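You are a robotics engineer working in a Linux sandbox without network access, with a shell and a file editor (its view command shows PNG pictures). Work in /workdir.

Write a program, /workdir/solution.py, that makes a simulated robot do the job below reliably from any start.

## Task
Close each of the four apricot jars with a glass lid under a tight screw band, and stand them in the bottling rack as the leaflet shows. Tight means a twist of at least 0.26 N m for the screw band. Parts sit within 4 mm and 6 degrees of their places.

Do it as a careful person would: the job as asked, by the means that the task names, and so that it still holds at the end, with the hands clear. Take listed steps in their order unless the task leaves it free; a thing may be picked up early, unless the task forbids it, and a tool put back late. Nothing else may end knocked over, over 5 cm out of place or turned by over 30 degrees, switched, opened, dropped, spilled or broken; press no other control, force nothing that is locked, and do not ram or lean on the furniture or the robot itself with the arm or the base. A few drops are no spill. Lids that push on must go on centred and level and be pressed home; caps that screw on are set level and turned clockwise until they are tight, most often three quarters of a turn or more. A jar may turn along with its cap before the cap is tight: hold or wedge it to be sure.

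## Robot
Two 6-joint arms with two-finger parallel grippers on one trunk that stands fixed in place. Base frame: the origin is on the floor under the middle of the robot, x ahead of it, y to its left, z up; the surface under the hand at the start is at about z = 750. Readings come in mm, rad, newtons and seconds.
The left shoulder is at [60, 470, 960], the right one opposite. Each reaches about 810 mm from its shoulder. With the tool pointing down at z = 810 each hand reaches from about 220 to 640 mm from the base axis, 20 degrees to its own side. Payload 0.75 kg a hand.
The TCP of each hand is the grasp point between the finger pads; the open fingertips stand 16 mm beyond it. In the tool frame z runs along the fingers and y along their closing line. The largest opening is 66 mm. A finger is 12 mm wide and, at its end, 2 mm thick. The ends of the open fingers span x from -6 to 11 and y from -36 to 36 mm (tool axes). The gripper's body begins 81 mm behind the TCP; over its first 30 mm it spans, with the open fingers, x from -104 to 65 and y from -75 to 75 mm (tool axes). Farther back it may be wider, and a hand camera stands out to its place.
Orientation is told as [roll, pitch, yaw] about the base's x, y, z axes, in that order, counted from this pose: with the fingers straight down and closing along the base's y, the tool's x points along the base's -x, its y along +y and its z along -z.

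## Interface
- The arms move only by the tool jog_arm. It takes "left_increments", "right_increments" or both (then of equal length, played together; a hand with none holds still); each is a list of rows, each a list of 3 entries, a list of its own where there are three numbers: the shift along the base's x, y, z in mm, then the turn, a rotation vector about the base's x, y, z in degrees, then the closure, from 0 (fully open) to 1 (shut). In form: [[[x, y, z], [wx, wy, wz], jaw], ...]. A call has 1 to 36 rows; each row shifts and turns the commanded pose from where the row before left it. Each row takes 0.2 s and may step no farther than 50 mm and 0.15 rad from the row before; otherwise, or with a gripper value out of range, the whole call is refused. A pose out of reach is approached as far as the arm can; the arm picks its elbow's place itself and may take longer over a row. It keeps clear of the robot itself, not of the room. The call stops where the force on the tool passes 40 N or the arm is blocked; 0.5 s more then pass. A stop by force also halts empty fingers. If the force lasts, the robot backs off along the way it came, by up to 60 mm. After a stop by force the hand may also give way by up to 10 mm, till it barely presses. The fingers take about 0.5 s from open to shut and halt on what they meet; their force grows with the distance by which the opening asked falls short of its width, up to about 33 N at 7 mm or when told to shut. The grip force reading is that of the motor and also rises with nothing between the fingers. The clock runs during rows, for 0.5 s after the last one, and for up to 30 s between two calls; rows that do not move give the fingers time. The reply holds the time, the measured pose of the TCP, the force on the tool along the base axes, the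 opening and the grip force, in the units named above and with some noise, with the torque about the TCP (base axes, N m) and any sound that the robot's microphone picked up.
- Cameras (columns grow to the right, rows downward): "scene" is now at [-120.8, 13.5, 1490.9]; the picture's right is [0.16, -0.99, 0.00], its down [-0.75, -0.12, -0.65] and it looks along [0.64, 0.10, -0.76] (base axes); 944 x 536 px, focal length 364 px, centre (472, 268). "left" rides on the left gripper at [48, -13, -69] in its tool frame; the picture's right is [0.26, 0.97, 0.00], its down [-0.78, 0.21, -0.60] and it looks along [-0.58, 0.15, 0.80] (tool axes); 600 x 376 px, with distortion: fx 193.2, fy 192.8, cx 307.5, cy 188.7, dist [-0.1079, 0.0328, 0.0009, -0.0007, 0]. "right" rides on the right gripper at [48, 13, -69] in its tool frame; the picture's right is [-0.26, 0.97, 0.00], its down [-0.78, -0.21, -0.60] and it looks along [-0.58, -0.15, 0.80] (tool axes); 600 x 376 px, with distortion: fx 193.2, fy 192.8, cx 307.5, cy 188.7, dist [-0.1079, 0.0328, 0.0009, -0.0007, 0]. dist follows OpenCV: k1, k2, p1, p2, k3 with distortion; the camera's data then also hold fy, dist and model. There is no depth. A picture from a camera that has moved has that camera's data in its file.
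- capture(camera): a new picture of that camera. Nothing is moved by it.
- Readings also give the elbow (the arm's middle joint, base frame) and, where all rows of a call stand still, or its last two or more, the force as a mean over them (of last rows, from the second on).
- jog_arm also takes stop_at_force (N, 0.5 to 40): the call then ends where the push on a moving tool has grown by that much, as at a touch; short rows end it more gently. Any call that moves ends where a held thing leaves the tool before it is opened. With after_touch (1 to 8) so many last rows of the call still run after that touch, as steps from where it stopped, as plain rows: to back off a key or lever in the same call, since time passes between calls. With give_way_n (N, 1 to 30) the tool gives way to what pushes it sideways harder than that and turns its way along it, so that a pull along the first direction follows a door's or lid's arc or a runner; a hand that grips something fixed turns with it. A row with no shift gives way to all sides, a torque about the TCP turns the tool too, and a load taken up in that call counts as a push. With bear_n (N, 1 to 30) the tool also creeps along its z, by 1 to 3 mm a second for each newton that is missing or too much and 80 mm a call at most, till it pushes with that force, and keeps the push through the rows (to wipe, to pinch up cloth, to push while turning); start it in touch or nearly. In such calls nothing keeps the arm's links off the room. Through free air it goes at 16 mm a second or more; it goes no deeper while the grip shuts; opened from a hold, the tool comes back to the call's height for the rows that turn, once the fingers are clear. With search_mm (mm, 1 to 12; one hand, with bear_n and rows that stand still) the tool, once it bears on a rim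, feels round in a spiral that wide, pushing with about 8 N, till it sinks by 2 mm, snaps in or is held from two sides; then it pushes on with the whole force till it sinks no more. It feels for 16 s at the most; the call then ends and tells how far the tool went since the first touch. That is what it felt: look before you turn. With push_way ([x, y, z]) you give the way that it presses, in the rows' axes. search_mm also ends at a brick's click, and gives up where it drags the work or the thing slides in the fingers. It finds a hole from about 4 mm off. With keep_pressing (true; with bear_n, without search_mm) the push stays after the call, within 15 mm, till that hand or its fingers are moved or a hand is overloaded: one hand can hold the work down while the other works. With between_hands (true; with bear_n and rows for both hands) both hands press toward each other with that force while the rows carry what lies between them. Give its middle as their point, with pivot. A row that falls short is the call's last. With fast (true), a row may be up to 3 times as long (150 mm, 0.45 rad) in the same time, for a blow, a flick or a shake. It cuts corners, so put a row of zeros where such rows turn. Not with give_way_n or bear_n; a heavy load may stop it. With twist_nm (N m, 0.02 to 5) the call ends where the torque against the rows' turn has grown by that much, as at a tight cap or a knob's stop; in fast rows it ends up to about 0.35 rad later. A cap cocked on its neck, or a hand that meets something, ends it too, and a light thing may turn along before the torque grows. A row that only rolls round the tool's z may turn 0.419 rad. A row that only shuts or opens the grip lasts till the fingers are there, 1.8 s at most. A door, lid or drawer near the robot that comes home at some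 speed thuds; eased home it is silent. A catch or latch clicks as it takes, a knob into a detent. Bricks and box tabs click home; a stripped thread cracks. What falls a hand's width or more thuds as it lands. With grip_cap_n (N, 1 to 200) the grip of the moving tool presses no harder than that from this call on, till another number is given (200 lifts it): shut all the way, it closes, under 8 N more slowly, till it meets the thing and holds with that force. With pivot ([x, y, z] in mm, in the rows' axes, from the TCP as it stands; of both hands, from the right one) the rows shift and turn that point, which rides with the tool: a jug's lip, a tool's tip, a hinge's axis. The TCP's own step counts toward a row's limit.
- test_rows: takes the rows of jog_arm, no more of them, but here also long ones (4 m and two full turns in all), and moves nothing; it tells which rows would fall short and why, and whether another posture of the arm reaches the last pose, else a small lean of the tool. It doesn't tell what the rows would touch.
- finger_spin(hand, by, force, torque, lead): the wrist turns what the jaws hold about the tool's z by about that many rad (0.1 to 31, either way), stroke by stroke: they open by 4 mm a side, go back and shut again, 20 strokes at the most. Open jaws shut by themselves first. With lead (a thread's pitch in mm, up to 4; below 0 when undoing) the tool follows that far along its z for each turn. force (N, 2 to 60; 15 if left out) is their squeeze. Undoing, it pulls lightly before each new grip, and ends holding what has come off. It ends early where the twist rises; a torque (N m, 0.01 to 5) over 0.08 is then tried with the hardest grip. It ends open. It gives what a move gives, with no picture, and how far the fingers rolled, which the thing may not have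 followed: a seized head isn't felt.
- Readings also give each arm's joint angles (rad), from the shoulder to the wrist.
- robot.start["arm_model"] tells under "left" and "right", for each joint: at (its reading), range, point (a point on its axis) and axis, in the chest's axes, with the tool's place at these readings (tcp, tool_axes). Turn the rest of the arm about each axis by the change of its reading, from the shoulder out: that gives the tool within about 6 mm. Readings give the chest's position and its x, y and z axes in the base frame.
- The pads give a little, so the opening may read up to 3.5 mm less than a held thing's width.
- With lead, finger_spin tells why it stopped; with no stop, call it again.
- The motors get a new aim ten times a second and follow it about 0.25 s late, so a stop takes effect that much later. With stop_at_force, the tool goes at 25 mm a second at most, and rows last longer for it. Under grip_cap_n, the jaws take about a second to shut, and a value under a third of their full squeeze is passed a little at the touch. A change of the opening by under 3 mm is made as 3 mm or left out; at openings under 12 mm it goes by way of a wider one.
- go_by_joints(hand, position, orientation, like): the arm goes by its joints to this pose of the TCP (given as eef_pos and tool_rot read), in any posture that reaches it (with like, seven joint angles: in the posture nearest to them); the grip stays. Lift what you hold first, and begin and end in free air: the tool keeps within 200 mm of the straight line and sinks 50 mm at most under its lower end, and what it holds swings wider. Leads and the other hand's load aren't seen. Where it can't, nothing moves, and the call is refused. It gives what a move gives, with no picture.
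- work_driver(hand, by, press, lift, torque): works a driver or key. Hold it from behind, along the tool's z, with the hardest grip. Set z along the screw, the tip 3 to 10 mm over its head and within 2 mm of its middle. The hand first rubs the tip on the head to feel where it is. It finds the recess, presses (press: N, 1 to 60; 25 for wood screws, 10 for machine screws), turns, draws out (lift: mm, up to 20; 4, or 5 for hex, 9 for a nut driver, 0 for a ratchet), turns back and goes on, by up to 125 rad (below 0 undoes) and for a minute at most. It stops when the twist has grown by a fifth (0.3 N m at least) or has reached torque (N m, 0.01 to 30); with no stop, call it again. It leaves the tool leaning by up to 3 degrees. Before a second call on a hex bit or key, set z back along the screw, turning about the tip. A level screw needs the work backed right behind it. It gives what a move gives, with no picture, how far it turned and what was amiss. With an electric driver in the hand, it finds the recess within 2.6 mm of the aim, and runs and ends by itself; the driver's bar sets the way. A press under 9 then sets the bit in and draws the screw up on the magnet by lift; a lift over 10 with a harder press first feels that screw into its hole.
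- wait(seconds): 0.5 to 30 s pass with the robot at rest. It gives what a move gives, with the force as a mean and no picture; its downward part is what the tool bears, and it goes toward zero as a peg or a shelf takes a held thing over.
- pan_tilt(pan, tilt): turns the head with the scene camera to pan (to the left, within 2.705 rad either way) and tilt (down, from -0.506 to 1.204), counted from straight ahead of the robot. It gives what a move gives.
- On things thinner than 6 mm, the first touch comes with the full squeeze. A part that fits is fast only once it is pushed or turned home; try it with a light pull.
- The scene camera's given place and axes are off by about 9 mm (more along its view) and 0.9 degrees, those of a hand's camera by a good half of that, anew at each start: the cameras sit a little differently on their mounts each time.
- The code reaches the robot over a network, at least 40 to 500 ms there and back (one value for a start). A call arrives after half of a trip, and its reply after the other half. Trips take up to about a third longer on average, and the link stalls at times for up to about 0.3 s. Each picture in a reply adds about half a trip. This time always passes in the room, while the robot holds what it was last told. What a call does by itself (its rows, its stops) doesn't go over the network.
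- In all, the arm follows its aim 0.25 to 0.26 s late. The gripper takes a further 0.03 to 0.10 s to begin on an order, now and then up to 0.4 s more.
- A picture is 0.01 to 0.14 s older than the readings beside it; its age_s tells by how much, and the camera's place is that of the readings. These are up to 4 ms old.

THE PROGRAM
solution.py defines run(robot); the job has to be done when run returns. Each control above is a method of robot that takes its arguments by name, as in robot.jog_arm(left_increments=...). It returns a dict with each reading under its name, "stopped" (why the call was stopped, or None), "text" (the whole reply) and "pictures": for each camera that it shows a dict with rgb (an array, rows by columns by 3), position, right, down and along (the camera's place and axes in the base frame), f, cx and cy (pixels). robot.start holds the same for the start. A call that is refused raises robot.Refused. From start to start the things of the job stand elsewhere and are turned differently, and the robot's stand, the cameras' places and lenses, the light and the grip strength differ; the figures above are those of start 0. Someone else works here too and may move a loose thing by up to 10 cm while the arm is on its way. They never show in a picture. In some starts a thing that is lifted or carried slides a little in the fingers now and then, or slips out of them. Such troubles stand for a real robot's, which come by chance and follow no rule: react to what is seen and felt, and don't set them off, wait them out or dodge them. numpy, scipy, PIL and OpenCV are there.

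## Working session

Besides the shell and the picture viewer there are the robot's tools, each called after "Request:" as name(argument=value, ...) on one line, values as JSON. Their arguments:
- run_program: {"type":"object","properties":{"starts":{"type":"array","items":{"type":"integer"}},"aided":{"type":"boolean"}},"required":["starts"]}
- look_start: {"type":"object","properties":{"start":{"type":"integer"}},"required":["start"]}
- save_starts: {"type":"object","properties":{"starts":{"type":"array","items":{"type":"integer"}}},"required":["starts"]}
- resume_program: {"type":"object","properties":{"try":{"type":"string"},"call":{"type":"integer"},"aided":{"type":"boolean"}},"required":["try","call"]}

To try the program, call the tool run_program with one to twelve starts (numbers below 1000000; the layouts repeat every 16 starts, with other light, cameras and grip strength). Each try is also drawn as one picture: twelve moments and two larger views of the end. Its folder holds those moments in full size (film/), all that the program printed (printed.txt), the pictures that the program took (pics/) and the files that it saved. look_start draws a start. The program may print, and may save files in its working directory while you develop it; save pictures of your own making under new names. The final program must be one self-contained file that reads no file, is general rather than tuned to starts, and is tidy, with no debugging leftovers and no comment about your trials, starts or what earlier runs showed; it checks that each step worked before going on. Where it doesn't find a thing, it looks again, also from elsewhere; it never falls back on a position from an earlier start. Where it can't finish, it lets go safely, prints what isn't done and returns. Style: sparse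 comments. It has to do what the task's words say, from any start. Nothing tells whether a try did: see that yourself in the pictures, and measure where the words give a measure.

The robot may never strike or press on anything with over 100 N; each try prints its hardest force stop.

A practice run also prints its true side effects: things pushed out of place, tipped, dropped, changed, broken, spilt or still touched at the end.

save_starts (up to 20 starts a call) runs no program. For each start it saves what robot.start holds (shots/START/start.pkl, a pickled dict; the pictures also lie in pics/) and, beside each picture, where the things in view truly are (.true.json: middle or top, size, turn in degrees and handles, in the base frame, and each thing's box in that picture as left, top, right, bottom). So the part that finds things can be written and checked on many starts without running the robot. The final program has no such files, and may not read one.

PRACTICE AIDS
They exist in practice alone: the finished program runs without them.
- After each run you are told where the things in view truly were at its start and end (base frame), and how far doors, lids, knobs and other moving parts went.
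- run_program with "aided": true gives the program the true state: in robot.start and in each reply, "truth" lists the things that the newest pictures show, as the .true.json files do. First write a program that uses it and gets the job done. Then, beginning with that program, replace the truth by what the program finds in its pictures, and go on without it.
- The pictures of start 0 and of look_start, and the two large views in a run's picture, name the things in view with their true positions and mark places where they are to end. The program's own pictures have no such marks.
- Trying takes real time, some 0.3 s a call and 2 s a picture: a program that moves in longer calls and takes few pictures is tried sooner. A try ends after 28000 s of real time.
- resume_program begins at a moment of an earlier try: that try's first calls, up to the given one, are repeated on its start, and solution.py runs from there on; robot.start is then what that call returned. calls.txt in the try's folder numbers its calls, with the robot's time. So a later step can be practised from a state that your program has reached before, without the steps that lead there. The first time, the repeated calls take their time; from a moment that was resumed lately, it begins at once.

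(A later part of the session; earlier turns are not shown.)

```bash
cd /workdir; ls; wc -l src/*; cat build.sh res.sh; cat src/arm.py
```

```text
base.py
build.sh
geo.py
kin.py
lay.py
lib.py
mont.py
old
ortho.py
p5.py
p6.py
p7.py
p8.py
p9.py
pics
pnp.py
res.sh
runs
shots
solution.py
src
start0
t.py
tab.py
tcal.py
tf.py
tk.py
tp.py
tplan.py
tq.py
ts.py
tt.py
v.py
  236 src/arm.py
  103 src/calib.py
   71 src/dev.py
  308 src/job.py
  258 src/parts.py
  199 src/plan.py
  184 src/vision.py
 1359 total
#!/bin/bash
# usage: build.sh [final | dev [extra files]]
cd /workdir
cat src/arm.py src/vision.py src/calib.py src/parts.py src/plan.py src/job.py > solution.py
if [ "$1" != final ]; then shift; cat src/dev.py "$@" >> solution.py; fi
python3 -c "import ast;ast.parse(open('solution.py').read())"
#!/bin/bash
# usage: res.sh RUN LINE [extra]  -> builds a dev solution that resumes from that checkpoint; prints the call number
cd /workdir
echo "STATE = $(sed -n ${2}p runs/$1/states.txt)" > /tmp/state.py
./build.sh dev /tmp/state.py $3
python3 -c "exec(open('/tmp/state.py').read()); print('call',STATE['n'])"
import time

import cv2
import numpy as np
from scipy.spatial import cKDTree
from scipy.spatial.transform import Rotation

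UP = np.array([0.0, 0.0, 1.0])
TOOL_DOWN = np.diag([-1.0, 1.0, -1.0])
JOINTS = [0, 1, 3, 4, 5, 6]
FINGER_OUTLINE = np.array([(9, 4, 18), (9, -1, 18), (-8, -1, 18), (-8, 4, 18), (20, 20, -25), (-22, -1, -35)], float)


def turn(vector):
    return cv2.Rodrigues(np.asarray(vector, float))[0]


def turn_of(matrix):
    return Rotation.from_matrix(matrix).as_rotvec()


def unit(v):
    return v / (np.linalg.norm(v, axis=-1, keepdims=True) + 1e-12)


def cross(a, b):
    return a[..., [1, 2, 0]] * b[..., [2, 0, 1]] - a[..., [2, 0, 1]] * b[..., [1, 2, 0]]


class Chain:
    """Kinematics of one arm."""

    def __init__(self, model, chest):
        self.at = np.array(model["at"])[JOINTS]
        self.low, self.high = np.array(model["range"])[JOINTS].T
        self.points = np.array(model["point"])[JOINTS] + chest
        self.axes = unit(np.array(model["axis"])[JOINTS])
        self.tcp = np.array(model["tcp"]) + chest
        self.tool = Rotation.from_matrix(np.array(model["tool_axes"]).T).as_matrix()
        self.shoulder = self.points[1]

    def frames(self, q):
        R, t = np.eye(3), np.zeros(3)
        points, axes = np.empty((6, 3)), np.empty((6, 3))
        for i, point in enumerate(self.points):
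            points[i], axes[i] = R @ point + t, R @ self.axes[i]
            R = R @ turn(self.axes[i] * (q[i] - self.at[i]))
            t = points[i] - R @ point
        return R @ self.tcp + t, R @ self.tool, points, axes

    def pose(self, q):
        return self.frames(q)[:2]

    def solve(self, p, R, q):
        for _ in range(40):
            p1, R1, points, axes = self.frames(q)
            miss = np.r_[p - p1, 200 * turn_of(R @ R1.T)]
            if np.abs(miss).max() < 0.02:
                break
            J = np.vstack([cross(axes, p1 - points).T, 200 * axes.T])
            step = np.linalg.solve(J.T @ J + 4 * np.eye(6), J.T @ miss)
            q = np.clip(q + step * min(1, 0.3 / np.abs(step).max()), self.low + 0.03, self.high - 0.03)
        return q, np.abs(miss).max() < 0.5

    def weight(self, q):
        """Rough gravity torque on each joint, N m."""
        p, R, points, axes = self.frames(q)
        moment = np.zeros((6, 3))
        for last, mass, middle in ((1, 0.8, (points[1] + points[2]) / 2), (2, 1.0, (points[2] + points[4]) / 2),
                                   (4, 0.9, (points[4] + p) / 2 - 20 * R[:, 2])):
            moment[:last + 1] += mass * cross(middle - points[:last + 1], -UP)
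        return 0.00981 * (moment * axes).sum(1)


class Arm:
    """One arm, steered by the true pose of its tool against the friction of its joints."""

    def __init__(self, robot, side):
        self.robot, self.side = robot, side
        self.sign = 1 if side == "left" else -1
        self.chain = Chain(robot.start["arm_model"][side], np.array(robot.start["chest position"]))
        self.trim = np.zeros(12)
        self.white = np.array([5, 0.04, 0.12])
        self.slack = np.zeros(6)
        self.jaw = 0.0
        self.read(robot.start)
        view = View(robot.start["pictures"][side])
        self.mount = (view.p - self.p) @ self.R, self.R.T @ view.R

    def read(self, reply):
        self.reply = reply
        p = np.array(reply[self.side + "_eef_pos"], float)
        R = Rotation.from_euler("xyz", reply[self.side + "_tool_rot"]).as_matrix() @ TOOL_DOWN
        self.q = self.chain.solve(p, R, np.array(reply[self.side + "_joint angles"])[JOINTS])[0]
        self.width = reply[self.side + "_grip_width"]
        self.p, self.R = self.pose(self.q)

    def pose(self, q):
        return self.chain.pose(q + self.trim[:6] / LEVER)

    def camera(self, q):
        """The true pose of the hand's camera at these joint readings, and its twist for each trim."""
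        p, R, points, axes = self.chain.frames(q + self.trim[:6] / LEVER)
        place, axes_in_tool = twisted(*self.mount, self.trim[6:])
        eye = p + R @ place
        joints = np.vstack([cross(axes, eye - points).T / LEVER, axes.T])
        return eye, R @ axes_in_tool, np.hstack([joints, np.kron(np.eye(2), R)])

    def view_of(self, picture):
        view = View(picture)
        R = view.R @ self.mount[1].T
        view.arm, view.q = self, self.chain.solve(view.p - R @ self.mount[0], R, self.q)[0]
        view.balance(self.white)
        self.locate(view)
        return view

    def locate(self, view):
        """Gives a view its camera's true pose and masks the fingers in it."""
        view.p, view.R, _ = self.camera(view.q)
        view.clear[:] = 1
        p, R = self.pose(view.q)
        for side in (-1, 1):
            corners = view.pixels((FINGER_OUTLINE + [0, self.width / 2, 0]) * [1, side, 1] @ R.T + p)
            rays = corners[[0, 2]] + 900 * unit(corners[4:] - corners[[0, 2]])
            cv2.fillConvexPoly(view.clear, cv2.convexHull(np.int32(np.vstack([corners[:4], rays]))), 0)

    def look(self):
        time.sleep(0.25)
        return self.view_of(self.robot.capture(camera=self.side)["pictures"][self.side])

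    def solve(self, p, R, seed):
        offset = self.trim[:6] / LEVER
        q, found = self.chain.solve(p, R, seed + offset)
        return q - offset, found and q[2] > 0.25

    def posture(self, p, R):
        """Joint readings for a pose with the forearm rolled as little as may be, or None."""
        away, ahead = p - self.chain.shoulder, R[:, 2] - R[:, 0]
        heading = np.arctan2(away[1], away[0])
        spin = (np.arctan2(ahead[1], ahead[0]) - heading + np.pi) % (2 * np.pi) - np.pi
        for bend in (1.0, -0.7):
            q, found = self.solve(p, R, np.array([-self.sign * heading, 0.5, 1.2, 0, bend, self.sign * 0.92 * spin]))
            if found and abs(q[3]) < 1.4:
                return q
        return None

    def friction(self, q):
        load = abs(self.chain.weight(q)[1])
        return np.array([2.5, 14.5 + 0.95 * load, 9, 2, 3, 1.5]) / 1000

    def aim_of(self, q, slack):
        return self.chain.pose(q + slack - self.chain.weight(q) * [0, 0.0033, 0.0013, 0, 0.005, 0])

    def facing(self, p, tilt=0.0, spin=0.0):
        """Tool axes at p: fingers leaning away from the shoulder by tilt, turned about the vertical by spin."""
        away = np.asarray(p)[:2] - self.chain.shoulder[:2]
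        heading = np.arctan2(away[1], away[0]) + np.radians(spin)
        return turn(UP * heading) @ turn([0, -np.radians(tilt), 0]) @ TOOL_DOWN

    def jog(self, rows, **options):
        self.read(self.robot.jog_arm(**{self.side + "_increments": rows}, **options))
        return self.reply["stopped"]

    def follow(self, path, rest=0, **options):
        """Plays joint waypoints, taking up each joint's dead band where it turns round."""
        while path:
            q, slack, rows = self.q, self.slack, []
            p, R = self.aim_of(q, slack)
            while path and len(rows) < 30:
                goal = path.pop(0)
                slack = np.where(np.abs(goal - q) > 0.0008, np.sign(goal - q) * self.friction(goal), slack)
                p1, R1 = self.aim_of(goal, slack)
                shift, spin = p1 - p, turn_of(R1 @ R.T)
                n = int(max(np.linalg.norm(shift) / 49, np.linalg.norm(spin) / 0.147)) + 1
                rows += [[(shift / n).tolist(), np.degrees(spin / n).tolist(), self.jaw]] * n
                q, p, R = goal, p1, R1
            rows += [[[0, 0, 0], [0, 0, 0], self.jaw]] * (0 if path else rest)
            if self.jog(rows, **options):
                self.forget_aim()
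                return False
            band = self.friction(self.q)
            self.slack = np.clip(slack + q - self.q, -band, band)
        return True

    def forget_aim(self):
        band = self.friction(self.q)
        self.slack = np.clip(self.chain.weight(self.q) * [0, 0.0033, 0.0013, 0, 0.005, 0], -band, band)

    def swing(self, goal, splits=2):
        """Goes straight through joint space."""
        slack = np.sign(goal - self.q) * self.friction(goal)
        p, R = self.aim_of(goal, slack)
        angles = Rotation.from_matrix(R @ TOOL_DOWN).as_euler("xyz")
        try:
            self.read(self.robot.go_by_joints(hand=self.side, position=p.tolist(), orientation=angles.tolist(),
                                              like=np.insert(goal, 2, 0).tolist()))
        except self.robot.Refused:
            return splits > 0 and self.swing((self.q + goal) / 2, splits - 1) and self.swing(goal, splits - 1)
        band = self.friction(self.q)
        self.slack = np.clip(slack + goal - self.q, -band, band)
        return not self.reply["stopped"]

    def roll(self, degrees, **options):
        """Turns a downward tool about its own axis, anticlockwise as seen from above."""
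        step = np.radians(degrees) * self.sign * np.eye(6)[5]
        count = int(abs(degrees) / 8) + 1
        return self.follow([self.q + step * (i + 1) / count for i in range(count)], **options)

    def line(self, p, R, step=30.0):
        """Joint waypoints of a straight move that slows toward its end."""
        shift, spin = p - self.p, turn_of(R @ self.R.T)
        n = int(max(np.linalg.norm(shift) / step, np.linalg.norm(spin) / 0.12)) + 1
        parts = list(np.arange(1, n) / n) + ([1 - 0.35 / n, 1 - 0.08 / n] if n > 1 else []) + [1]
        q, path = self.q, []
        for s in parts:
            q, found = self.solve(self.p + s * shift, turn(s * spin) @ self.R, q)
            if not found:
                return None
            path.append(q)
        return path

    def move(self, p, R=None, step=30.0, within=None, **options):
        p, R = np.asarray(p, float), self.R if R is None else R
        for _ in range(1 if within is None else 6):
            path = self.line(p, R, step)
            if path is None or not self.follow(path, **options):
                return False
            miss = p - self.p
            if within is None or (np.hypot(*miss[:2]) < within and abs(miss[2]) < 2.5 * within):
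                break
        return True

    def grip(self, opening, **options):
        self.jaw = float(np.clip(1 - opening / 66, 0, 1))
        self.jog([[[0, 0, 0], [0, 0, 0], self.jaw]] * 2, **options)
        return self.width
```

```bash
cd /workdir; cat src/plan.py src/job.py
```

```text
FINGER_BALLS = [(13.5, 1, 3.5, 2.5), (8, 2, 3.5, 3.5), (0, 4, 3.5, 5), (-11, 7, 4, 7), (-26, 11, 5, 11), (-45, 17, 6, 17),
                (-68, 14, 6, 20)]
BODY_BALLS = [(x, y, -96, 22) for x in (-18, 18) for y in (-58, -28, 0, 28, 58)] + [
    (50, -10, -82, 21), (50, 10, -82, 21), (52, 0, -105, 20), (-80, 0, -113, 32), (0, 0, -140, 44), (0, 0, -195, 44)]
WRIST, REACH = 199.7, 596


def hand_balls(opening, held=None):
    """Balls (x, y, z, radius) in the tool's frame that enclose a hand and what it holds."""
    balls = BODY_BALLS + [(a * x, b * (opening / 2 + y), z, r) for z, y, x, r in FINGER_BALLS for a in (-1, 1) for b in (-1, 1)]
    if held:
        (radius, low), (_, high) = held.bounds()
        rings = np.vstack([circle(radius, h, 10)[:, 0] for h in np.linspace(low, high, 3)])
        balls = balls + [(*point, 1) for point in rings @ held.R.T + held.p]
    return np.array(balls, float)


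def box_gap(points, middle, R, half):
    beyond = np.abs((points - middle) @ R) - half
    return np.linalg.norm(np.maximum(beyond, 0), axis=-1) + np.minimum(beyond.max(-1), 0)


class Room:
    """What the hands have to keep clear of."""

    def __init__(self, board, rack):
        self.board, self.rack = board, rack
        self.parts, self.cloth, self.span = [], np.zeros((0, 3)), (-900, 900)

    def ground_gap(self, points):
        board = box_gap(points, self.board.p - 6 * UP, self.board.R, [150, 370, 6])
        own_stand = box_gap(points, np.array([0, 0, 633]), LEVEL, [195, 600, 203])
        return np.minimum(np.minimum(board, own_stand), points[..., 2] - TABLE)

    def thing_gap(self, points, radii, spare):
        gap = np.minimum(box_gap(points, self.rack.p, self.rack.R, [84, 84, 33]),
                         box_gap(points, self.rack.p, self.rack.R, [40, 96, 45]))
        low, high = points.reshape(-1, 3).min(0) - 110, points.reshape(-1, 3).max(0) + 110
        for part in self.parts:
            if part not in spare and (low < part.p).all() and (part.p < high).all():
                offset = points - part.p
                along = offset @ part.axis
                across = np.sqrt(np.maximum((offset ** 2).sum(-1) - along ** 2, 0)) - part.kind.radius
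                along = np.maximum(along - part.kind.top, -along - part.kind.half)
                gap = np.minimum(gap, np.hypot(np.maximum(across, 0), np.maximum(along, 0)) + np.minimum(np.maximum(across, along), 0))
        if not len(self.cloth):
            return gap - radii
        soft = cKDTree(self.cloth).query(points, distance_upper_bound=90)[0] - 8 - radii
        return np.minimum(gap - radii, np.maximum(soft, 4 + 0.1 * soft))

    def gaps(self, p, R, balls, spare=()):
        """For poses of a hand: its distances from the ground and from things."""
        points = p[:, None] + balls[:, :3] @ R.transpose(0, 2, 1)
        return (self.ground_gap(points) - balls[:, 3]).min(1), self.thing_gap(points, balls[:, 3], spare).min(1)

    def cup(self, i):
        return self.rack.p + self.rack.R @ [*CUPS[i], 46]

    def level_at(self, p):
        return BOARD if over_board(self.board, p)[0] > 0 else TABLE


class Pose:
    """A planned pose of a tool, and the way by which it is approached and left."""

    def __init__(self, arm, p, R, way, cost):
        self.arm, self.p, self.R, self.way, self.cost = arm, p, R, way, cost


def ways_out(R):
    """Directions between straight up and straight back in which the fingers slide off what they straddle."""
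    way = UP - R[:, :, 2]
    return unit(way - R[:, :, 1] * (way * R[:, :, 1]).sum(1, keepdims=True))


def best_pose(room, arm, p, R, way, cost, opening, spare, back=50):
    """The best of many tool poses that is clear and within reach, or None."""
    away = p - arm.chain.shoulder
    ahead, radial = unit((R[:, :, 2] - R[:, :, 0]) * [1, 1, 0]), unit(away * [1, 1, 0])
    stretch = np.maximum(*(np.linalg.norm(away + s * way - WRIST * R[:, :, 2], axis=1) for s in (0, back)))
    cost = (cost + 0.3 * (1 - (ahead * radial).sum(1)) + 1.5 * np.abs(cross(radial, R[:, :, 2])[:, 2])
            + ramp(stretch, 570, REACH) * 0.4)
    kept = np.flatnonzero((stretch < REACH) & (R[:, 2, 2] < 0.05) & (cost < 9))
    if not len(kept):
        return None
    p, R, way, cost, balls = p[kept], R[kept], way[kept], cost[kept], hand_balls(opening)
    ground, things = np.min([room.gaps(p + s * way, R, balls, spare) for s in (0, back / 2, back)], 0)
    cost = cost + 2.5 * ramp(things, 22, 2) ** 2 + 2 * ramp(things, 4, 2)
    for i in np.argsort(cost):
        if ground[i] > 1 and things[i] > 2:
            q = arm.posture(p[i], R[i])
            out, found = (None, False) if q is None else arm.solve(p[i] + back * way[i], R[i], q)
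            if found and np.abs(out - q).max() < 0.7 and np.minimum(q - arm.chain.low, arm.chain.high - q).min() > 0.085:
                return Pose(arm, p[i], R[i], way[i], cost[i])
    return None


def grip_poses(part, spin, pitch):
    """Tool poses that take a part, the fingers closing square to its axis and leaning from it by pitch."""
    kind = part.kind
    R = part.R @ Rotation.from_euler("ZY", np.c_[spin, -pitch]).as_matrix() @ TOOL_DOWN
    depth = np.clip(16 - (kind.contact - kind.lowest - 6 * np.abs(np.sin(pitch))) / np.cos(pitch), 2, 14)
    return part.p + kind.contact * part.axis - depth[:, None] * R[:, :, 2], R


def in_frame(part, p, R):
    return part.carried_to(-p @ R, R.T)


def plan_placing(room, arm, held, place, spare):
    """The best tool pose at which a part, given in the tool's frame, stands upright at a place, or None."""
    R = Rotation.from_euler("Z", np.arange(0, 360, 6)[:, None], degrees=True).as_matrix() @ held.R.T
    return best_pose(room, arm, place - R @ held.p, R, np.tile(UP, (len(R), 1)), 0, held.kind.opening, spare)


def plan_grasp(room, arms, part, place, spare):
    """The best grasp after which a part can be stood upright at a place, or None."""
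    pitches, plans = np.radians(np.arange(-88, 89, 8) if part.tilt > 55 else np.arange(-40, 65, 8)), []
    for arm in arms:
        if np.linalg.norm(part.p - arm.chain.shoulder) > REACH + WRIST + 20:
            continue
        costs = 0.4 * pitches ** 2 + 0.2 * np.abs(pitches)
        for i, (p, R) in enumerate(zip(*grip_poses(part, 0 * pitches, pitches))):
            placing = plan_placing(room, arm, in_frame(part, p, R), place, [part, *spare])
            costs[i] += placing.cost if placing else np.inf
        spin, which = (a.ravel() for a in np.meshgrid(np.radians(np.arange(0, 360, 10)), np.arange(len(pitches))))
        p, R = grip_poses(part, spin, pitches[which])
        lean = np.arccos(np.clip(-R[:, 2, 2], -1, 1))
        cost = costs[which] + lean ** 2 + 0.4 * lean
        plans.append(best_pose(room, arm, p, R, ways_out(R), cost, part.kind.opening, [part, *spare]))
    return cheapest(plans)


def cheapest(plans):
    return min(filter(None, plans), key=lambda plan: plan.cost, default=None)


def plan_screwing(room, arms, jar, spare):
    """A pose in which one hand holds a jar from the side while the other turns its band from above, or None."""
    R = Rotation.from_euler("ZY", [(yaw, -77) for yaw in range(0, 360, 6)], degrees=True).as_matrix() @ TOOL_DOWN
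    return cheapest(best_pose(room, holder, jar + 11 * UP - 6 * R[:, :, 2], R, -R[:, :, 2], 0, 66, spare)
                    for holder, turner in (arms, arms[::-1])
                    if np.linalg.norm(jar + (52 + WRIST) * UP - turner.chain.shoulder) < REACH - 25)


def choose_station(room, arms, jar):
    """A free, level place for a jar where both hands can work on it."""
    places = []
    for p in plan_grid([340, 0], 60, 160, 20, 0).reshape(-1, 3):
        p[2] = room.level_at(p) + jar.kind.half
        free = room.thing_gap(np.array([p - 30 * UP]), 0, [jar])[0]
        if abs(over_board(room.board, p)[0]) > 40 and free > 45:
            places.append((np.hypot(p[0] - 320, p[1] / 2) / 80 + 2 * ramp(free, 90, 45), p))
    best = np.inf, None
    for cost, p in sorted(places, key=lambda place: place[0]):
        hold = plan_screwing(room, arms, p, [jar]) if cost < best[0] else None
        if hold and cost + hold.cost < best[0]:
            best = cost + hold.cost, p
    return best[1]


def most_urgent(room, arms, kind, place, spare):
    """The part of a kind to fetch next: one that is easy now and would be hard behind a full rack."""
    later = Room(room.board, room.rack)
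    later.cloth, later.parts = room.cloth, [Part(CLOSED, room.cup(i)) for i in range(4)]
    choices = []
    for part in room.parts:
        now = part.kind is kind and plan_grasp(room, arms, part, place, spare)
        if now:
            then = plan_grasp(later, arms, part, place, spare)
            choices.append((1.1 * now.cost - (then.cost if then else 9) + 2 * ramp(part.score, 1.0, 0.6), part))
    return min(choices, key=lambda choice: choice[0], default=(0, None))[1]


def plan_travel(room, arm, p, R, held):
    """Joint waypoints of a clear way to a pose: up, across through joint space, and down. None if there is none."""
    balls, goal = hand_balls(arm.width, held), arm.posture(p, R)
    if goal is None:
        return None

    def least_gap(path):
        places, axes = zip(*map(arm.pose, path))
        return np.min(room.gaps(np.array(places), np.array(axes), balls))

    needed = min(18, least_gap([arm.q, goal]) - 1)
    lifts = (0, 35, 70, 110, 160)
    starts = [arm.solve(arm.p + lift * UP, arm.R, arm.q) for lift in lifts]
    ends = [arm.solve(p + lift * UP, R, goal) for lift in lifts]
    choices = sorted((lifts[i] + lifts[j] + 500 * arch, i, j, arch) for i in range(5) for j in range(5)
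                     for arch in (0, 0.15, 0.35) if starts[i][1] and ends[j][1])
    for _, i, j, arch in choices:
        first, last = starts[i][0], ends[j][0]
        route = [first] + [(first + last) / 2 - [0, arch, 0, 0, 0, 0]] * (arch > 0) + [last]
        between = np.vstack([np.linspace(a, b, int(np.abs(b - a).max() / 0.05) + 3)[1:-1] for a, b in zip(route, route[1:])])
        if least_gap(between) >= needed:
            return lifts[i], route[1:], lifts[j]
    return None


class Trouble(Exception):
    """A step did not work out."""


def require(condition, trouble):
    if not condition:
        raise Trouble(trouble)


class Job:
    def __init__(self, robot):
        self.robot = robot
        self.arms = [Arm(robot, "left"), Arm(robot, "right")]
        self.held = {arm: None for arm in self.arms}
        self.room = self.eye = self.jar = self.station = None
        self.racked = {}

    def travel(self, arm, p, R):
        plan = plan_travel(self.room, arm, p, R, self.held[arm])
        require(plan, "no clear way for the %s arm" % arm.side)
        rise, route, fall = plan
        require(not rise or arm.move(arm.p + rise * UP), "the arm was stopped")
        for goal in route:
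            require(arm.swing(goal), "the arm was stopped")
        require(not fall or arm.move(p, R), "the arm was stopped")

    def park(self, arm):
        p = arm.chain.shoulder + [250, 120 * arm.sign, 40]
        if np.linalg.norm(arm.p - p) < 40:
            return
        if self.room:
            self.travel(arm, p, arm.facing(p))
        else:
            require(arm.swing(arm.posture(p, arm.facing(p))), "the arm was stopped")

    def scene_view(self):
        time.sleep(0.25)
        view = View(self.robot.capture(camera="scene")["pictures"]["scene"])
        if self.eye:
            view.p, view.R = self.eye
            view.balance(board_colour(view, self.room.board))
        return view

    def find_fixtures(self):
        for pan, tilt in ((0, 0.85), (0.25, 0.75), (-0.25, 0.75), (0, 0.95)):
            self.robot.pan_tilt(pan=pan, tilt=tilt)
            view = self.scene_view()
            board, board_share = find_board(view)
            rack, rack_share = find_rack(view, board)
            if min(board_share, rack_share) > 0.45:
                self.room, self.eye = Room(board, rack), (view.p, view.R)
                self.room.span = table_span(view, board)
                return
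        raise Trouble("the board and the rack were not found")

    def calibration_views(self, arm):
        """Pictures of the board and the rack from varied postures of one arm."""
        board, rack, side = self.room.board, self.room.rack.p, arm.sign
        corner, far, near = (board.p + board.R @ [x, y * side, 0] for x, y in ((-110, 300), (100, 300), (-150, 60)))
        views = []
        for target, tilt, spin, z in ((corner, 0, 0, 925), (far, 20, 0, 915), (corner, 15, -70, 930), (rack, 25, -70, 930),
                                      (near, 0, -130, 925), (rack, 0, 0, 1010), (rack, 30, 0, 915), (rack, 25, 70, 930),
                                      (near, 0, 135, 920), (rack, 48, 20, 915), (rack, 65, 0, 915)):
            R = arm.facing(target, tilt, spin * side)
            ray, eye = R @ [-0.28, 0.07 * side, 0.96], R @ arm.mount[0]
            p = target - eye + ray * max((z - target[2] + eye[2]) / ray[2], -330) * [1, 1, 0]
            p[2] = z
            inward = unit((arm.chain.shoulder - p) * [1, 1, 0])
            p = next((p + s * inward for s in range(0, 400, 20) if arm.posture(p + s * inward, R) is not None), None)
            if p is not None and plan_travel(self.room, arm, p, R, None):
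                self.travel(arm, p, R)
                views.append(arm.look())
        self.park(arm)
        return views

    def prepare(self):
        for arm in self.arms:
            self.park(arm)
        self.find_fixtures()
        self.survey()
        fixtures = [self.room.board, self.room.rack]
        views = [view for arm in self.arms for view in self.calibration_views(arm)]
        require(np.median(calibrate(self.arms, views, fixtures)) > 0.4, "the arms could not be calibrated")
        for arm in self.arms:
            arm.read(arm.reply)
        view = self.scene_view()
        sight(view, fixtures, 12, 1, (12, 8, 6, 4, 3, 2.5), 10)
        self.eye = view.p, view.R

    def survey(self):
        """Finds everything anew, with both arms out of the way."""
        for arm in self.arms:
            self.park(arm)
        room, view = self.room, self.scene_view()
        grid = plan_grid([room.board.p[0] - 40, room.board.p[1]], 320, 640, 4, BOARD)
        keep_to_table(view, room.board, room.span)
        room.cloth = find_cloth(view, grid)
        for jar in self.racked.values():
            jar.hide(view)
        if self.jar:
            here = best_fit(view, [self.jar], 6)
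            if here.score < 0.6 or np.linalg.norm(here.p - self.jar.p) > 10:
                found = find_parts(view, self.jar.kind, room.board, grid, 1, 0.6) if self.jar.kind.cover else []
                self.jar = found[0] if found else None
        room.parts = [*self.racked.values(), *filter(None, [self.jar])]
        if self.jar:
            self.jar.hide(view)
        stage = [OPEN, LIDDED, BANDED, CLOSED].index(self.jar.kind) if self.jar else -1
        missing = {kind: 4 - len(self.racked) - (stage >= used) for kind, used in ((OPEN, 0), (BAND, 2), (LID, 1))}
        for least_score in (1.0, 0.6):
            for kind in missing:
                found = find_parts(view, kind, room.board, grid, missing[kind], least_score)
                missing[kind] -= len(found)
                room.parts += found

    def inspect(self, arm, part):
        """Looks at a resting part with a hand's camera and corrects its pose. Gives how far it was off, in mm."""
        view = arm.look()
        if self.held[arm]:
            self.measure_hold(arm, view).hide(view)
        found = best_fit(view, [part], 7)
        if found.score < 1.25:
            grid = plan_grid(part.p, 75, 75, 3, self.room.level_at(part.p))
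            mask = view.clear.copy()
            found = max([found] + find_parts(view, part.kind, self.room.board, grid, 1, 0.6), key=lambda guess: guess.score)
            view.clear = mask
        found = best_fit(view, [found], 2)
        require(found.score > 0.7, "the %s is not where it was" % part.kind.name)
        change = np.linalg.norm(found.p - part.p) + 30 * np.linalg.norm(found.axis - part.axis)
        part.p, part.axis, part.score = found.p, found.axis, found.score
        return change

    def measure_hold(self, arm, view):
        """Finds how the held part sits in the fingers. Gives it in the base frame."""
        part = self.held[arm].carried_to(arm.p, arm.R)
        require(arm.width > part.kind.width - 6, "the %s slipped out" % part.kind.name)
        axes = np.kron(np.eye(2), arm.R)
        play = np.diag(1 / np.array([4, 1, 4, 0.05 * LEVER, 0.15 * LEVER, 0.05 * LEVER]) ** 2)
        found = max((part.fitted(view, axes @ play @ axes.T, blur) for blur in (3, 9)), key=lambda guess: guess.score)
        if found.score > 0.7:
            self.held[arm], part = in_frame(found, arm.p, arm.R), found
        return part

    def pick(self, part, place, spare=()):
        """Takes a part so that it can be stood at a place. Gives the arm that holds it."""
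        room = self.room
        for _ in range(4):
            grasp = plan_grasp(room, self.arms, part, place, spare)
            require(grasp, "the %s is out of reach" % part.kind.name)
            arm, planned = grasp.arm, Part(part.kind, part.p, part.axis)
            self.park(self.other(arm))
            if abs(arm.width - part.kind.opening) > 3:
                arm.grip(part.kind.opening)
            self.travel(arm, grasp.p + 55 * grasp.way, grasp.R)
            if self.inspect(arm, part) > 9:
                continue
            R = turn(cross(planned.axis, part.axis)) @ grasp.R
            offset = R @ grasp.R.T @ (grasp.p - planned.p)
            require(arm.move(part.p + offset + 24 * grasp.way, R, within=1.0), "the arm was stopped")
            if self.inspect(arm, part) < 5:
                break
            arm.move(arm.p + 30 * grasp.way)
        else:
            raise Trouble("the %s keeps moving" % part.kind.name)
        goal = part.p + offset
        arm.move(goal + 5 * grasp.way, R, step=12)
        arm.move(goal, R)
        require(np.linalg.norm(arm.p - goal) < 5, "the fingers did not get round the %s" % part.kind.name)
        require(abs(arm.grip(0) - part.kind.width + 1) < 5, "the fingers missed the %s" % part.kind.name)
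        self.held[arm] = in_frame(part, arm.p, arm.R)
        self.held[arm].p[1] = 0
        room.parts.remove(part)
        arm.move(arm.p + 35 * UP)
        self.measure_hold(arm, arm.look())
        return arm

    def other(self, arm):
        return self.arms[1 - self.arms.index(arm)]

    def held_at(self, arm, place):
        """The tool pose nearest to the present one at which the held part stands upright at a place."""
        R = axes_along(arm.R @ self.held[arm].axis).T @ arm.R
        return place - R @ self.held[arm].p, R

    def carry(self, arm, place, height, spare=()):
        placing = plan_placing(self.room, arm, self.held[arm], place, spare)
        require(placing, "the %s can't be set down there" % self.held[arm].kind.name)
        self.travel(arm, placing.p + height * UP, placing.R)

    def lower(self, arm, place, above, press):
        """Brings the held part in line a little above a place, then straight down to it."""
        require(arm.move(*self.held_at(arm, place + above * UP), within=0.6), "the arm was stopped")
        arm.move(*self.held_at(arm, place - press * UP), step=8)
        return self.held[arm].carried_to(arm.p, arm.R)

    def let_go(self, arm, back=40):
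        part = self.held[arm]
        arm.grip(part.kind.opening if part else 66)
        self.held[arm] = None
        arm.move(arm.p + back * ways_out(arm.R[None])[0])

    def fetch_jar(self):
        room = self.room
        self.station = choose_station(room, self.arms, self.jar or Part(OPEN, UP))
        require(self.station is not None, "there is no free place to work")
        jar = self.jar or most_urgent(room, self.arms, OPEN, self.station, [])
        require(jar, "no open jar was found within reach")
        arm = self.pick(jar, self.station)
        self.carry(arm, self.station, 30)
        self.measure_hold(arm, arm.look())
        self.lower(arm, self.station, 10, 1.5)
        self.let_go(arm)
        self.jar = Part(jar.kind, self.station)
        room.parts.append(self.jar)
        self.inspect(arm, self.jar)

    def put_on(self, kind, result):
        """Sets a lid or a band on the jar."""
        room, jar = self.room, self.jar
        part = most_urgent(room, self.arms, kind, jar.p + 46 * UP, [jar])
        require(part, "no %s was found within reach" % kind.name)
        arm = self.pick(part, jar.p + 46 * UP, [jar])
        self.carry(arm, jar.p + 46 * UP, 45, [jar])
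        self.inspect(arm, jar)
        self.lower(arm, jar.p + 46 * UP, 14 if kind is LID else 24, 0)
        self.let_go(arm)
        jar.kind = result

    def tighten(self):
        room, jar = self.room, self.jar
        hold = plan_screwing(room, self.arms, jar.p, [jar])
        holder, turner = hold.arm, self.other(hold.arm)
        offset = hold.p - jar.p
        holder.grip(66)
        self.travel(holder, hold.p + 55 * hold.way + 12 * UP, hold.R)
        require(self.inspect(holder, jar) < 15, "the jar was moved")
        holder.move(jar.p + offset + 28 * hold.way, hold.R, within=0.8)
        holder.move(jar.p + offset, hold.R, step=12, within=1)
        require(holder.grip(0) > 52, "the fingers missed the jar")
        toward = (jar.p - turner.chain.shoulder)[:2]
        clear = np.degrees(np.arctan2(*-hold.way[1::-1]) - np.arctan2(*toward[::-1]))
        first = np.clip((clear + 180) % 360 - 180, -100, 100) + 60
        R = turner.facing(jar.p, 0, first)
        turner.read(holder.reply)
        turner.grip(66)
        self.travel(turner, jar.p + 110 * UP, R)
        self.inspect(turner, jar)
        turner.move(jar.p + 80 * UP, R, within=0.8)
        turned = 0
        while turned < 900:
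            turner.move(jar.p + max(52, 57 - turned / 90) * UP, R, step=12, within=1)
            require(turner.grip(0) > 52, "the fingers missed the band")
            turner.move(turner.p - 4 * UP)
            start = turner.q[5]
            tight = not turner.roll(-120, twist_nm=0.3)
            turned += np.degrees(abs(turner.q[5] - start))
            turner.move(turner.p + 2 * UP)
            turner.grip(66)
            if tight:
                break
            turner.roll(np.degrees(abs(turner.q[5] - start)))
        turner.move(turner.p + 55 * UP)
        holder.read(turner.reply)
        holder.grip(66)
        holder.move(holder.p + 50 * hold.way)
        jar.kind = CLOSED

    def rack_jar(self):
        room, jar = self.room, self.jar
        cup = min(set(range(4)) - set(self.racked))
        arm = self.pick(jar, room.cup(cup))
        self.carry(arm, room.cup(cup), 48)
        view = arm.look()
        self.measure_hold(arm, view).hide(view)
        for other in self.racked.values():
            other.hide(view)
        settle(view, room.rack, 3, 1, (8, 6, 4, 3, 2.5))
        self.lower(arm, room.cup(cup), 34, 1)
        self.let_go(arm)
        self.racked[cup], self.jar = Part(CLOSED, room.cup(cup)), None
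        room.parts.append(self.racked[cup])

    def step(self):
        self.survey()
        jar = self.jar
        if jar and jar.kind is CLOSED:
            self.rack_jar()
        elif not jar or jar.tilt > 5 or not plan_screwing(self.room, self.arms, jar.p, [jar]):
            self.fetch_jar()
        elif jar.kind is OPEN:
            self.put_on(LID, LIDDED)
        elif jar.kind is LIDDED:
            self.put_on(BAND, BANDED)
        else:
            self.tighten()

    def work(self):
        self.prepare()
        while len(self.racked) < 4:
            self.step()
        for arm in self.arms:
            self.park(arm)


def run(robot):
    Job(robot).work()
```

```bash
cd /workdir; cat src/vision.py src/calib.py
```

```text
LEVER = 200.0


def twisted(p, R, twist):
    """A pose shifted by twist[:3] and turned in place by twist[3:] / LEVER."""
    return p + twist[:3], turn(twist[3:] / LEVER) @ R


def twist_between(p0, R0, p1, R1):
    return np.r_[p1 - p0, LEVER * turn_of(R1 @ R0.T)]


def ramp(x, low, high):
    return np.clip((x - low) / (high - low), 0, 1)


TONES = {
    "board": lambda light, red, yellow: ramp(red + yellow, 0.33, -0.02),
    "bright": lambda light, red, yellow: ramp(light - 1.5 * (red + yellow), -0.7, 0.1),
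    "metal": lambda light, red, yellow: ramp(0.4 * red + yellow, 0.01, -0.11),
    "rim": lambda light, red, yellow: 3 * light,
    "orange": lambda light, red, yellow: ramp(red + 0.3 * yellow, 0.2, 0.48) * ramp(red - 0.4 * yellow, -0.08, 0),
    "gold": lambda light, red, yellow: ramp(yellow - 1.6 * red, -0.05, 0.15) * ramp(yellow, 0.15, 0.5),
    "green": lambda light, red, yellow: ramp(red, -0.02, -0.18) * ramp(yellow, 0.22, 0.1),
    "khaki": lambda light, red, yellow: ramp(yellow - 1.6 * red, 0.05, 0.15) * ramp(yellow, 0.5, 0.35),
    "any": lambda light, red, yellow: np.dstack([1.5 * light, 4 * red, 2.5 * yellow]),
}


class View:
    """A picture with its camera. Colours are log ratios, counted from the colour of the board."""

    def __init__(self, picture):
        self.rgb = np.asarray(picture["rgb"])
        self.p = np.array(picture["position"], float)
        self.R = Rotation.from_matrix(np.array([picture["right"], picture["down"], picture["along"]]).T).as_matrix()
        self.focal = np.array([picture["f"], picture.get("fy", picture["f"])])
        self.middle = np.array([picture["cx"], picture["cy"]])
        self.lens = picture.get("dist", [0] * 5)
        r, g, b = cv2.split(np.log(cv2.GaussianBlur(self.rgb.astype(np.float32), (0, 0), 0.7) + 4))
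        self.raw = np.dstack([g, r - g, g - b])
        self.clear = np.ones(g.shape, np.uint8)
        self.balance(np.array([5, 0.04, 0.12]))

    def balance(self, white):
        self.white, self.tones = white, {}

    def tone(self, name):
        if name not in self.tones:
            self.tones[name] = TONES[name](*cv2.split(self.raw - np.float32(self.white))).astype(np.float32)
        return self.tones[name]

    def pixels(self, points):
        local = (points - self.p) @ self.R
        xy = local[..., :2] / np.maximum(local[..., 2:], 1e-3)
        xy = xy * np.minimum(1, 4 / (np.linalg.norm(xy, axis=-1, keepdims=True) + 1e-9))
        x, y, rr = xy[..., 0], xy[..., 1], (xy ** 2).sum(-1)
        k1, k2, p1, p2, k3 = self.lens
        gain = 1 + rr * (k1 + rr * (k2 + rr * k3))
        return self.middle + self.focal * np.stack([x * gain + 2 * p1 * x * y + p2 * (rr + 2 * x * x),
                                                    y * gain + 2 * p2 * x * y + p1 * (rr + 2 * y * y)], -1)

    def at(self, image, pixels):
        grid = np.clip(pixels, -9, 9999).astype(np.float32)
        return cv2.remap(image, grid if grid.ndim == 3 else grid[None], None, cv2.INTER_LINEAR)

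    def edges(self, outline, tone, reach):
        """For outline points (point, tangent, outward): pixels to the edge, its strength, and pixels per mm."""
        points, along, outward = outline.transpose(1, 0, 2)
        spot = self.pixels(points)
        slope = np.stack([self.pixels(points + 0.1 * e) - spot for e in np.eye(3)], -1) * 10
        tangent = unit(np.einsum("nij,nj->ni", slope, along))
        normal = tangent[:, ::-1] * [1, -1]
        gain = np.einsum("ni,nij->nj", normal, slope)
        side = np.where((gain * outward).sum(1) < 0, -1, 1)[:, None]
        normal, gain = normal * side, gain * side
        steps = np.arange(-int(2 * reach) - 4, int(2 * reach) + 5) / 2
        line = spot[:, None] + steps[:, None] * normal[:, None]
        profile = sum(self.at(self.tone(tone), line + s * tangent[:, None]) for s in (-1.5, 0, 1.5)) / 3
        inner, centre, outer = profile[:, :-6], profile[:, 3:-3], profile[:, 6:]
        if tone == "any":
            strength = np.linalg.norm(inner - outer, axis=2)
        elif tone == "rim":
            strength = 2 * centre - inner - outer - 0.5 * np.abs(inner - outer)
        else:
            strength = inner - outer
        steps, rows = steps[3:-3], np.arange(len(spot))
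        usable = self.at(self.clear, line)
        usable = (usable[:, :-6] & usable[:, 6:]) > 0
        merit = np.minimum(strength, 0.4 + 0.2 * strength) * np.exp(-0.5 * (steps / reach) ** 2) * usable
        best = merit[:, 1:-1].argmax(1) + 1
        for _ in range(2):
            best = np.clip(best + np.sign(strength[rows, best + 1] - strength[rows, best - 1]).astype(int)
                           * (np.maximum(strength[rows, best + 1], strength[rows, best - 1]) > strength[rows, best]),
                           1, len(steps) - 2)
        before, peak, after = (strength[rows, best + k] for k in (-1, 0, 1))
        offset = steps[best] + 0.25 * np.clip((after - before) / (2 * peak - before - after + 1e-6), -1, 1)
        seen = usable[:, len(steps) // 2]
        found = ramp(peak, 0.08, 0.3) * seen * usable[rows, best] * (peak >= np.maximum(before, after))
        return offset, found, gain, seen


def circle(radius, height, count=32, middle=(0, 0)):
    angle = (np.arange(count) + 0.5) * 2 * np.pi / count
    out = np.stack([np.cos(angle), np.sin(angle), 0 * angle], 1)
    return np.stack([radius * out + [*middle, height], cross(UP, out), out], 1)


def stroke(a, b, outward, count):
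    a, b = np.asarray(a, float), np.asarray(b, float)
    points = a + (np.arange(count)[:, None] + 0.5) / count * (b - a)
    return np.stack(np.broadcast_arrays(points, unit(b - a), np.asarray(outward, float)), 1)


def slab(half_x, half_y, top, eye, spacing):
    """The top edges of a flat box: those whose side face shows from eye, and the others."""
    parts = [np.zeros((0, 3, 3))], [np.zeros((0, 3, 3))]
    for out, half, length in (([1, 0, 0], half_x, half_y), ([-1, 0, 0], half_x, half_y),
                              ([0, 1, 0], half_y, half_x), ([0, -1, 0], half_y, half_x)):
        out = np.array(out, float)
        middle, along = half * out + UP * top, cross(UP, out) * length
        parts[int(eye @ out < half)].append(stroke(middle - along, middle + along, out, int(2 * length / spacing)))
    return np.vstack(parts[0]), np.vstack(parts[1])


def contour(profile, eye, count=36):
    """The outline of a convex round body with this (radius, height) profile, as seen from eye."""
    profile = np.array([(0, profile[0][1]), *profile, (0, profile[-1][1])], float)
    normals = unit(np.diff(profile, axis=0)[:, ::-1] * [1, -1])
    out = circle(1, 0, count)[:, 2]
    facing = [nr * (out @ eye - r) + nh * (eye[2] - h) > 0 for (r, h), (nr, nh) in zip(profile, normals)]
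    parts = []
    for i in range(1, len(normals)):
        (r, h), (nr, nh) = profile[i], normals[i]
        ring = circle(r, h, count)
        ring[:, 2] = ring[:, 0] - UP * profile[:, 1].mean()
        parts.append(ring[facing[i - 1] != facing[i]])
        grazing = (r - nh * (eye[2] - h) / nr) / (np.hypot(*eye[:2]) + 1e-9) if nr > 0.01 else 2
        for side in (-1, 1) if abs(grazing) < 1 else ():
            angle = np.arctan2(eye[1], eye[0]) + side * np.arccos(grazing)
            way, (r1, h1) = np.array([np.cos(angle), np.sin(angle), 0]), profile[i + 1]
            parts.append(stroke(r * way + h * UP, r1 * way + h1 * UP, nr * way + nh * UP, int((h1 - h) / 6) + 1))
    return np.vstack(parts)


def board_shape(eye):
    return list(zip(("bright", "board"), slab(150, 370, 0, eye, 8)))


def rack_shape(eye):
    return [("metal", np.vstack(slab(88, 88, 3.8, eye, 8))),
            ("rim", np.vstack([circle(33.7, 31.5, 28, cup) for cup in CUPS]))]


CUPS = [(x, y) for x in (45, -45) for y in (-45, 45)]


def match(view, shape, p, R, reach):
    """Edges near a body's outline: their offsets, weights, pixels per twist of the body, and which are in view."""
    found = []
    for tone, outline in shape((view.p - p) @ R):
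        if len(outline):
            outline = outline @ R.T
            lever = outline[:, 0].copy()
            outline[:, 0] += p
            offset, weight, gain, seen = view.edges(outline, tone, reach)
            found.append((offset, weight, np.hstack([gain, cross(lever, gain) / LEVER]), seen))
    return [np.concatenate(part) for part in zip(*found)]


def align(view, shape, p, R, expected, stiffness, reaches):
    """Moves a body till its outline lies on the picture's edges; stiffness ties it to the expected pose."""
    for reach in reaches:
        offset, weight, gain, seen = match(view, shape, p, R, reach)
        pull, step = twist_between(p, R, *expected), np.zeros(6)
        for scale in (reach / 2, reach / 3, reach / 4):
            w = weight / (1 + ((offset - gain @ step) / scale) ** 2) / max(1, scale) ** 2
            firmness = (gain.T * w) @ gain + stiffness
            step = np.linalg.solve(firmness, (gain.T * w) @ offset + stiffness @ pull)
        p, R = twisted(p, R, step)
    hits = (weight * np.exp(-0.5 * (offset - gain @ step) ** 2)).sum()
    return p, R, hits, seen.sum(), firmness


LEVEL = np.eye(3)
FLAT = [0, 1, 5]
CHANCE = np.random.default_rng(0)


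def carried(lever):
    """Turns a twist about one point into the same twist about a point this far from it."""
    matrix = np.eye(6)
    matrix[:3, 3:] = cross(np.eye(3), lever).T / LEVER
    return matrix


def spring(shift, degrees):
    return np.diag(1 / np.r_[np.ones(3) * shift, np.ones(3) * np.radians(degrees) * LEVER] ** 2)


class Fixture:
    def __init__(self, shape, p, R):
        self.shape, self.p, self.R = shape, np.asarray(p, float), R


def sight(view, fixtures, shift, degrees, reaches, tries=1):
    """Corrects the pose of a view's camera by the outlines of known things. Gives the share of them found."""
    outlines = []
    for thing in fixtures:
        for tone, outline in thing.shape((view.p - thing.p) @ thing.R):
            outline = outline @ thing.R.T
            outline[:, 0] += thing.p - view.p
            spot = view.pixels(outline[:, 0] + view.p)
            outlines.append((tone, outline[(np.abs(spot - view.middle) < view.middle + 60).all(1)]))
    if sum(len(outline) for _, outline in outlines) < 10:
        return 0
    stiffness, best = spring(shift, degrees), None
    for attempt in range(tries):
        start = twisted(view.p, LEVEL, CHANCE.normal(size=6) / np.sqrt(np.diag(stiffness)) * (attempt > 0))
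        p, R, hits, seen, _ = align(view, lambda eye: outlines, *start, (view.p, LEVEL), stiffness, reaches)
        moved = twist_between(view.p, LEVEL, p, R)
        merit = hits - 0.5 * moved @ stiffness @ moved
        if best is None or merit > best[0]:
            best = merit, p, R, hits / (seen + 5)
    _, p, R, share = best
    view.p, view.R = view.p - (p - view.p) @ R, R.T @ view.R
    return share


TRIM_SPREAD = np.array([4, 2, 2, 8, 8, 8, 7, 5, 7, 2, 2, 2.0])


def adjust(arms, views, fixtures):
    """One least-squares step for the arms' trims, the fixtures' places and the views' camera poses."""
    first = 12 * len(arms) + 3 * len(fixtures)
    size = first + 6 * len(views)
    terms = []

    def term(columns, matrix, wanted, weight, scale, whole=False):
        terms.append((np.concatenate(columns), matrix, wanted, weight, scale, whole))

    for i, arm in enumerate(arms):
        term([12 * i + np.arange(12)], np.diag(1 / TRIM_SPREAD), -arm.trim / TRIM_SPREAD, 1, 99)
    for k, view in enumerate(views):
        own, i = first + 6 * k + np.arange(6), arms.index(view.arm)
        p, R, sway = view.arm.camera(view.q)
        term([own, 12 * i + np.arange(12)], np.hstack([np.eye(6), -sway]) / 0.6,
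             twist_between(view.p, view.R, p, R) / 0.6, 1, 5, True)
        for j, thing in enumerate(fixtures):
            offset, weight, gain, _ = match(view, thing.shape, thing.p, thing.R, 2.5)
            term([own, 12 * len(arms) + 3 * j + np.arange(3)],
                 np.hstack([-gain @ carried(thing.p - view.p), gain[:, FLAT]]), offset, weight, 0.8)
    step = np.zeros(size)
    for attempt in range(8):
        firmness, push = 1e-4 * np.eye(size), np.zeros(size)
        for columns, matrix, wanted, weight, scale, whole in terms:
            miss = (wanted - matrix @ step[columns]) ** 2
            w = weight / (1 + (miss.sum() if whole else miss) / scale ** 2)
            firmness[np.ix_(columns, columns)] += (matrix.T * w) @ matrix
            push[columns] += (matrix.T * w) @ wanted
        step = np.linalg.solve(firmness, push)
    for i, arm in enumerate(arms):
        arm.trim = arm.trim + step[12 * i:12 * i + 12]
    for j, thing in enumerate(fixtures):
        twist = np.zeros(6)
        twist[FLAT] = step[12 * len(arms) + 3 * j:][:3]
        thing.p, thing.R = twisted(thing.p, thing.R, twist)
    for k, view in enumerate(views):
        view.p, view.R = twisted(view.p, view.R, step[first + 6 * k:][:6])


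def calibrate(arms, views, fixtures):
    """Finds each arm's joint offsets and camera mount from views of the board and the rack."""
    for shift, degrees, reaches, tries in ((12, 3, (24, 16, 12, 8, 6, 4, 3, 2.5), 10), (4, 1, (10, 8, 6, 4, 3, 2.5), 4),
                                           (1.5, 0.4, (5, 4, 3, 2.5), 1), (1, 0.3, (3, 2.5), 1)):
        shares = []
        for arm in arms:
            arm.white = np.median([board_colour(view, fixtures[0]) for view in views if view.arm is arm], 0)
        for view in views:
            view.arm.locate(view)
            view.balance(np.r_[board_colour(view, fixtures[0])[0], view.arm.white[1:]])
            shares.append(sight(view, fixtures, shift, degrees, reaches, tries))
        for _ in range(3):
            adjust(arms, views, fixtures)
    return shares
```

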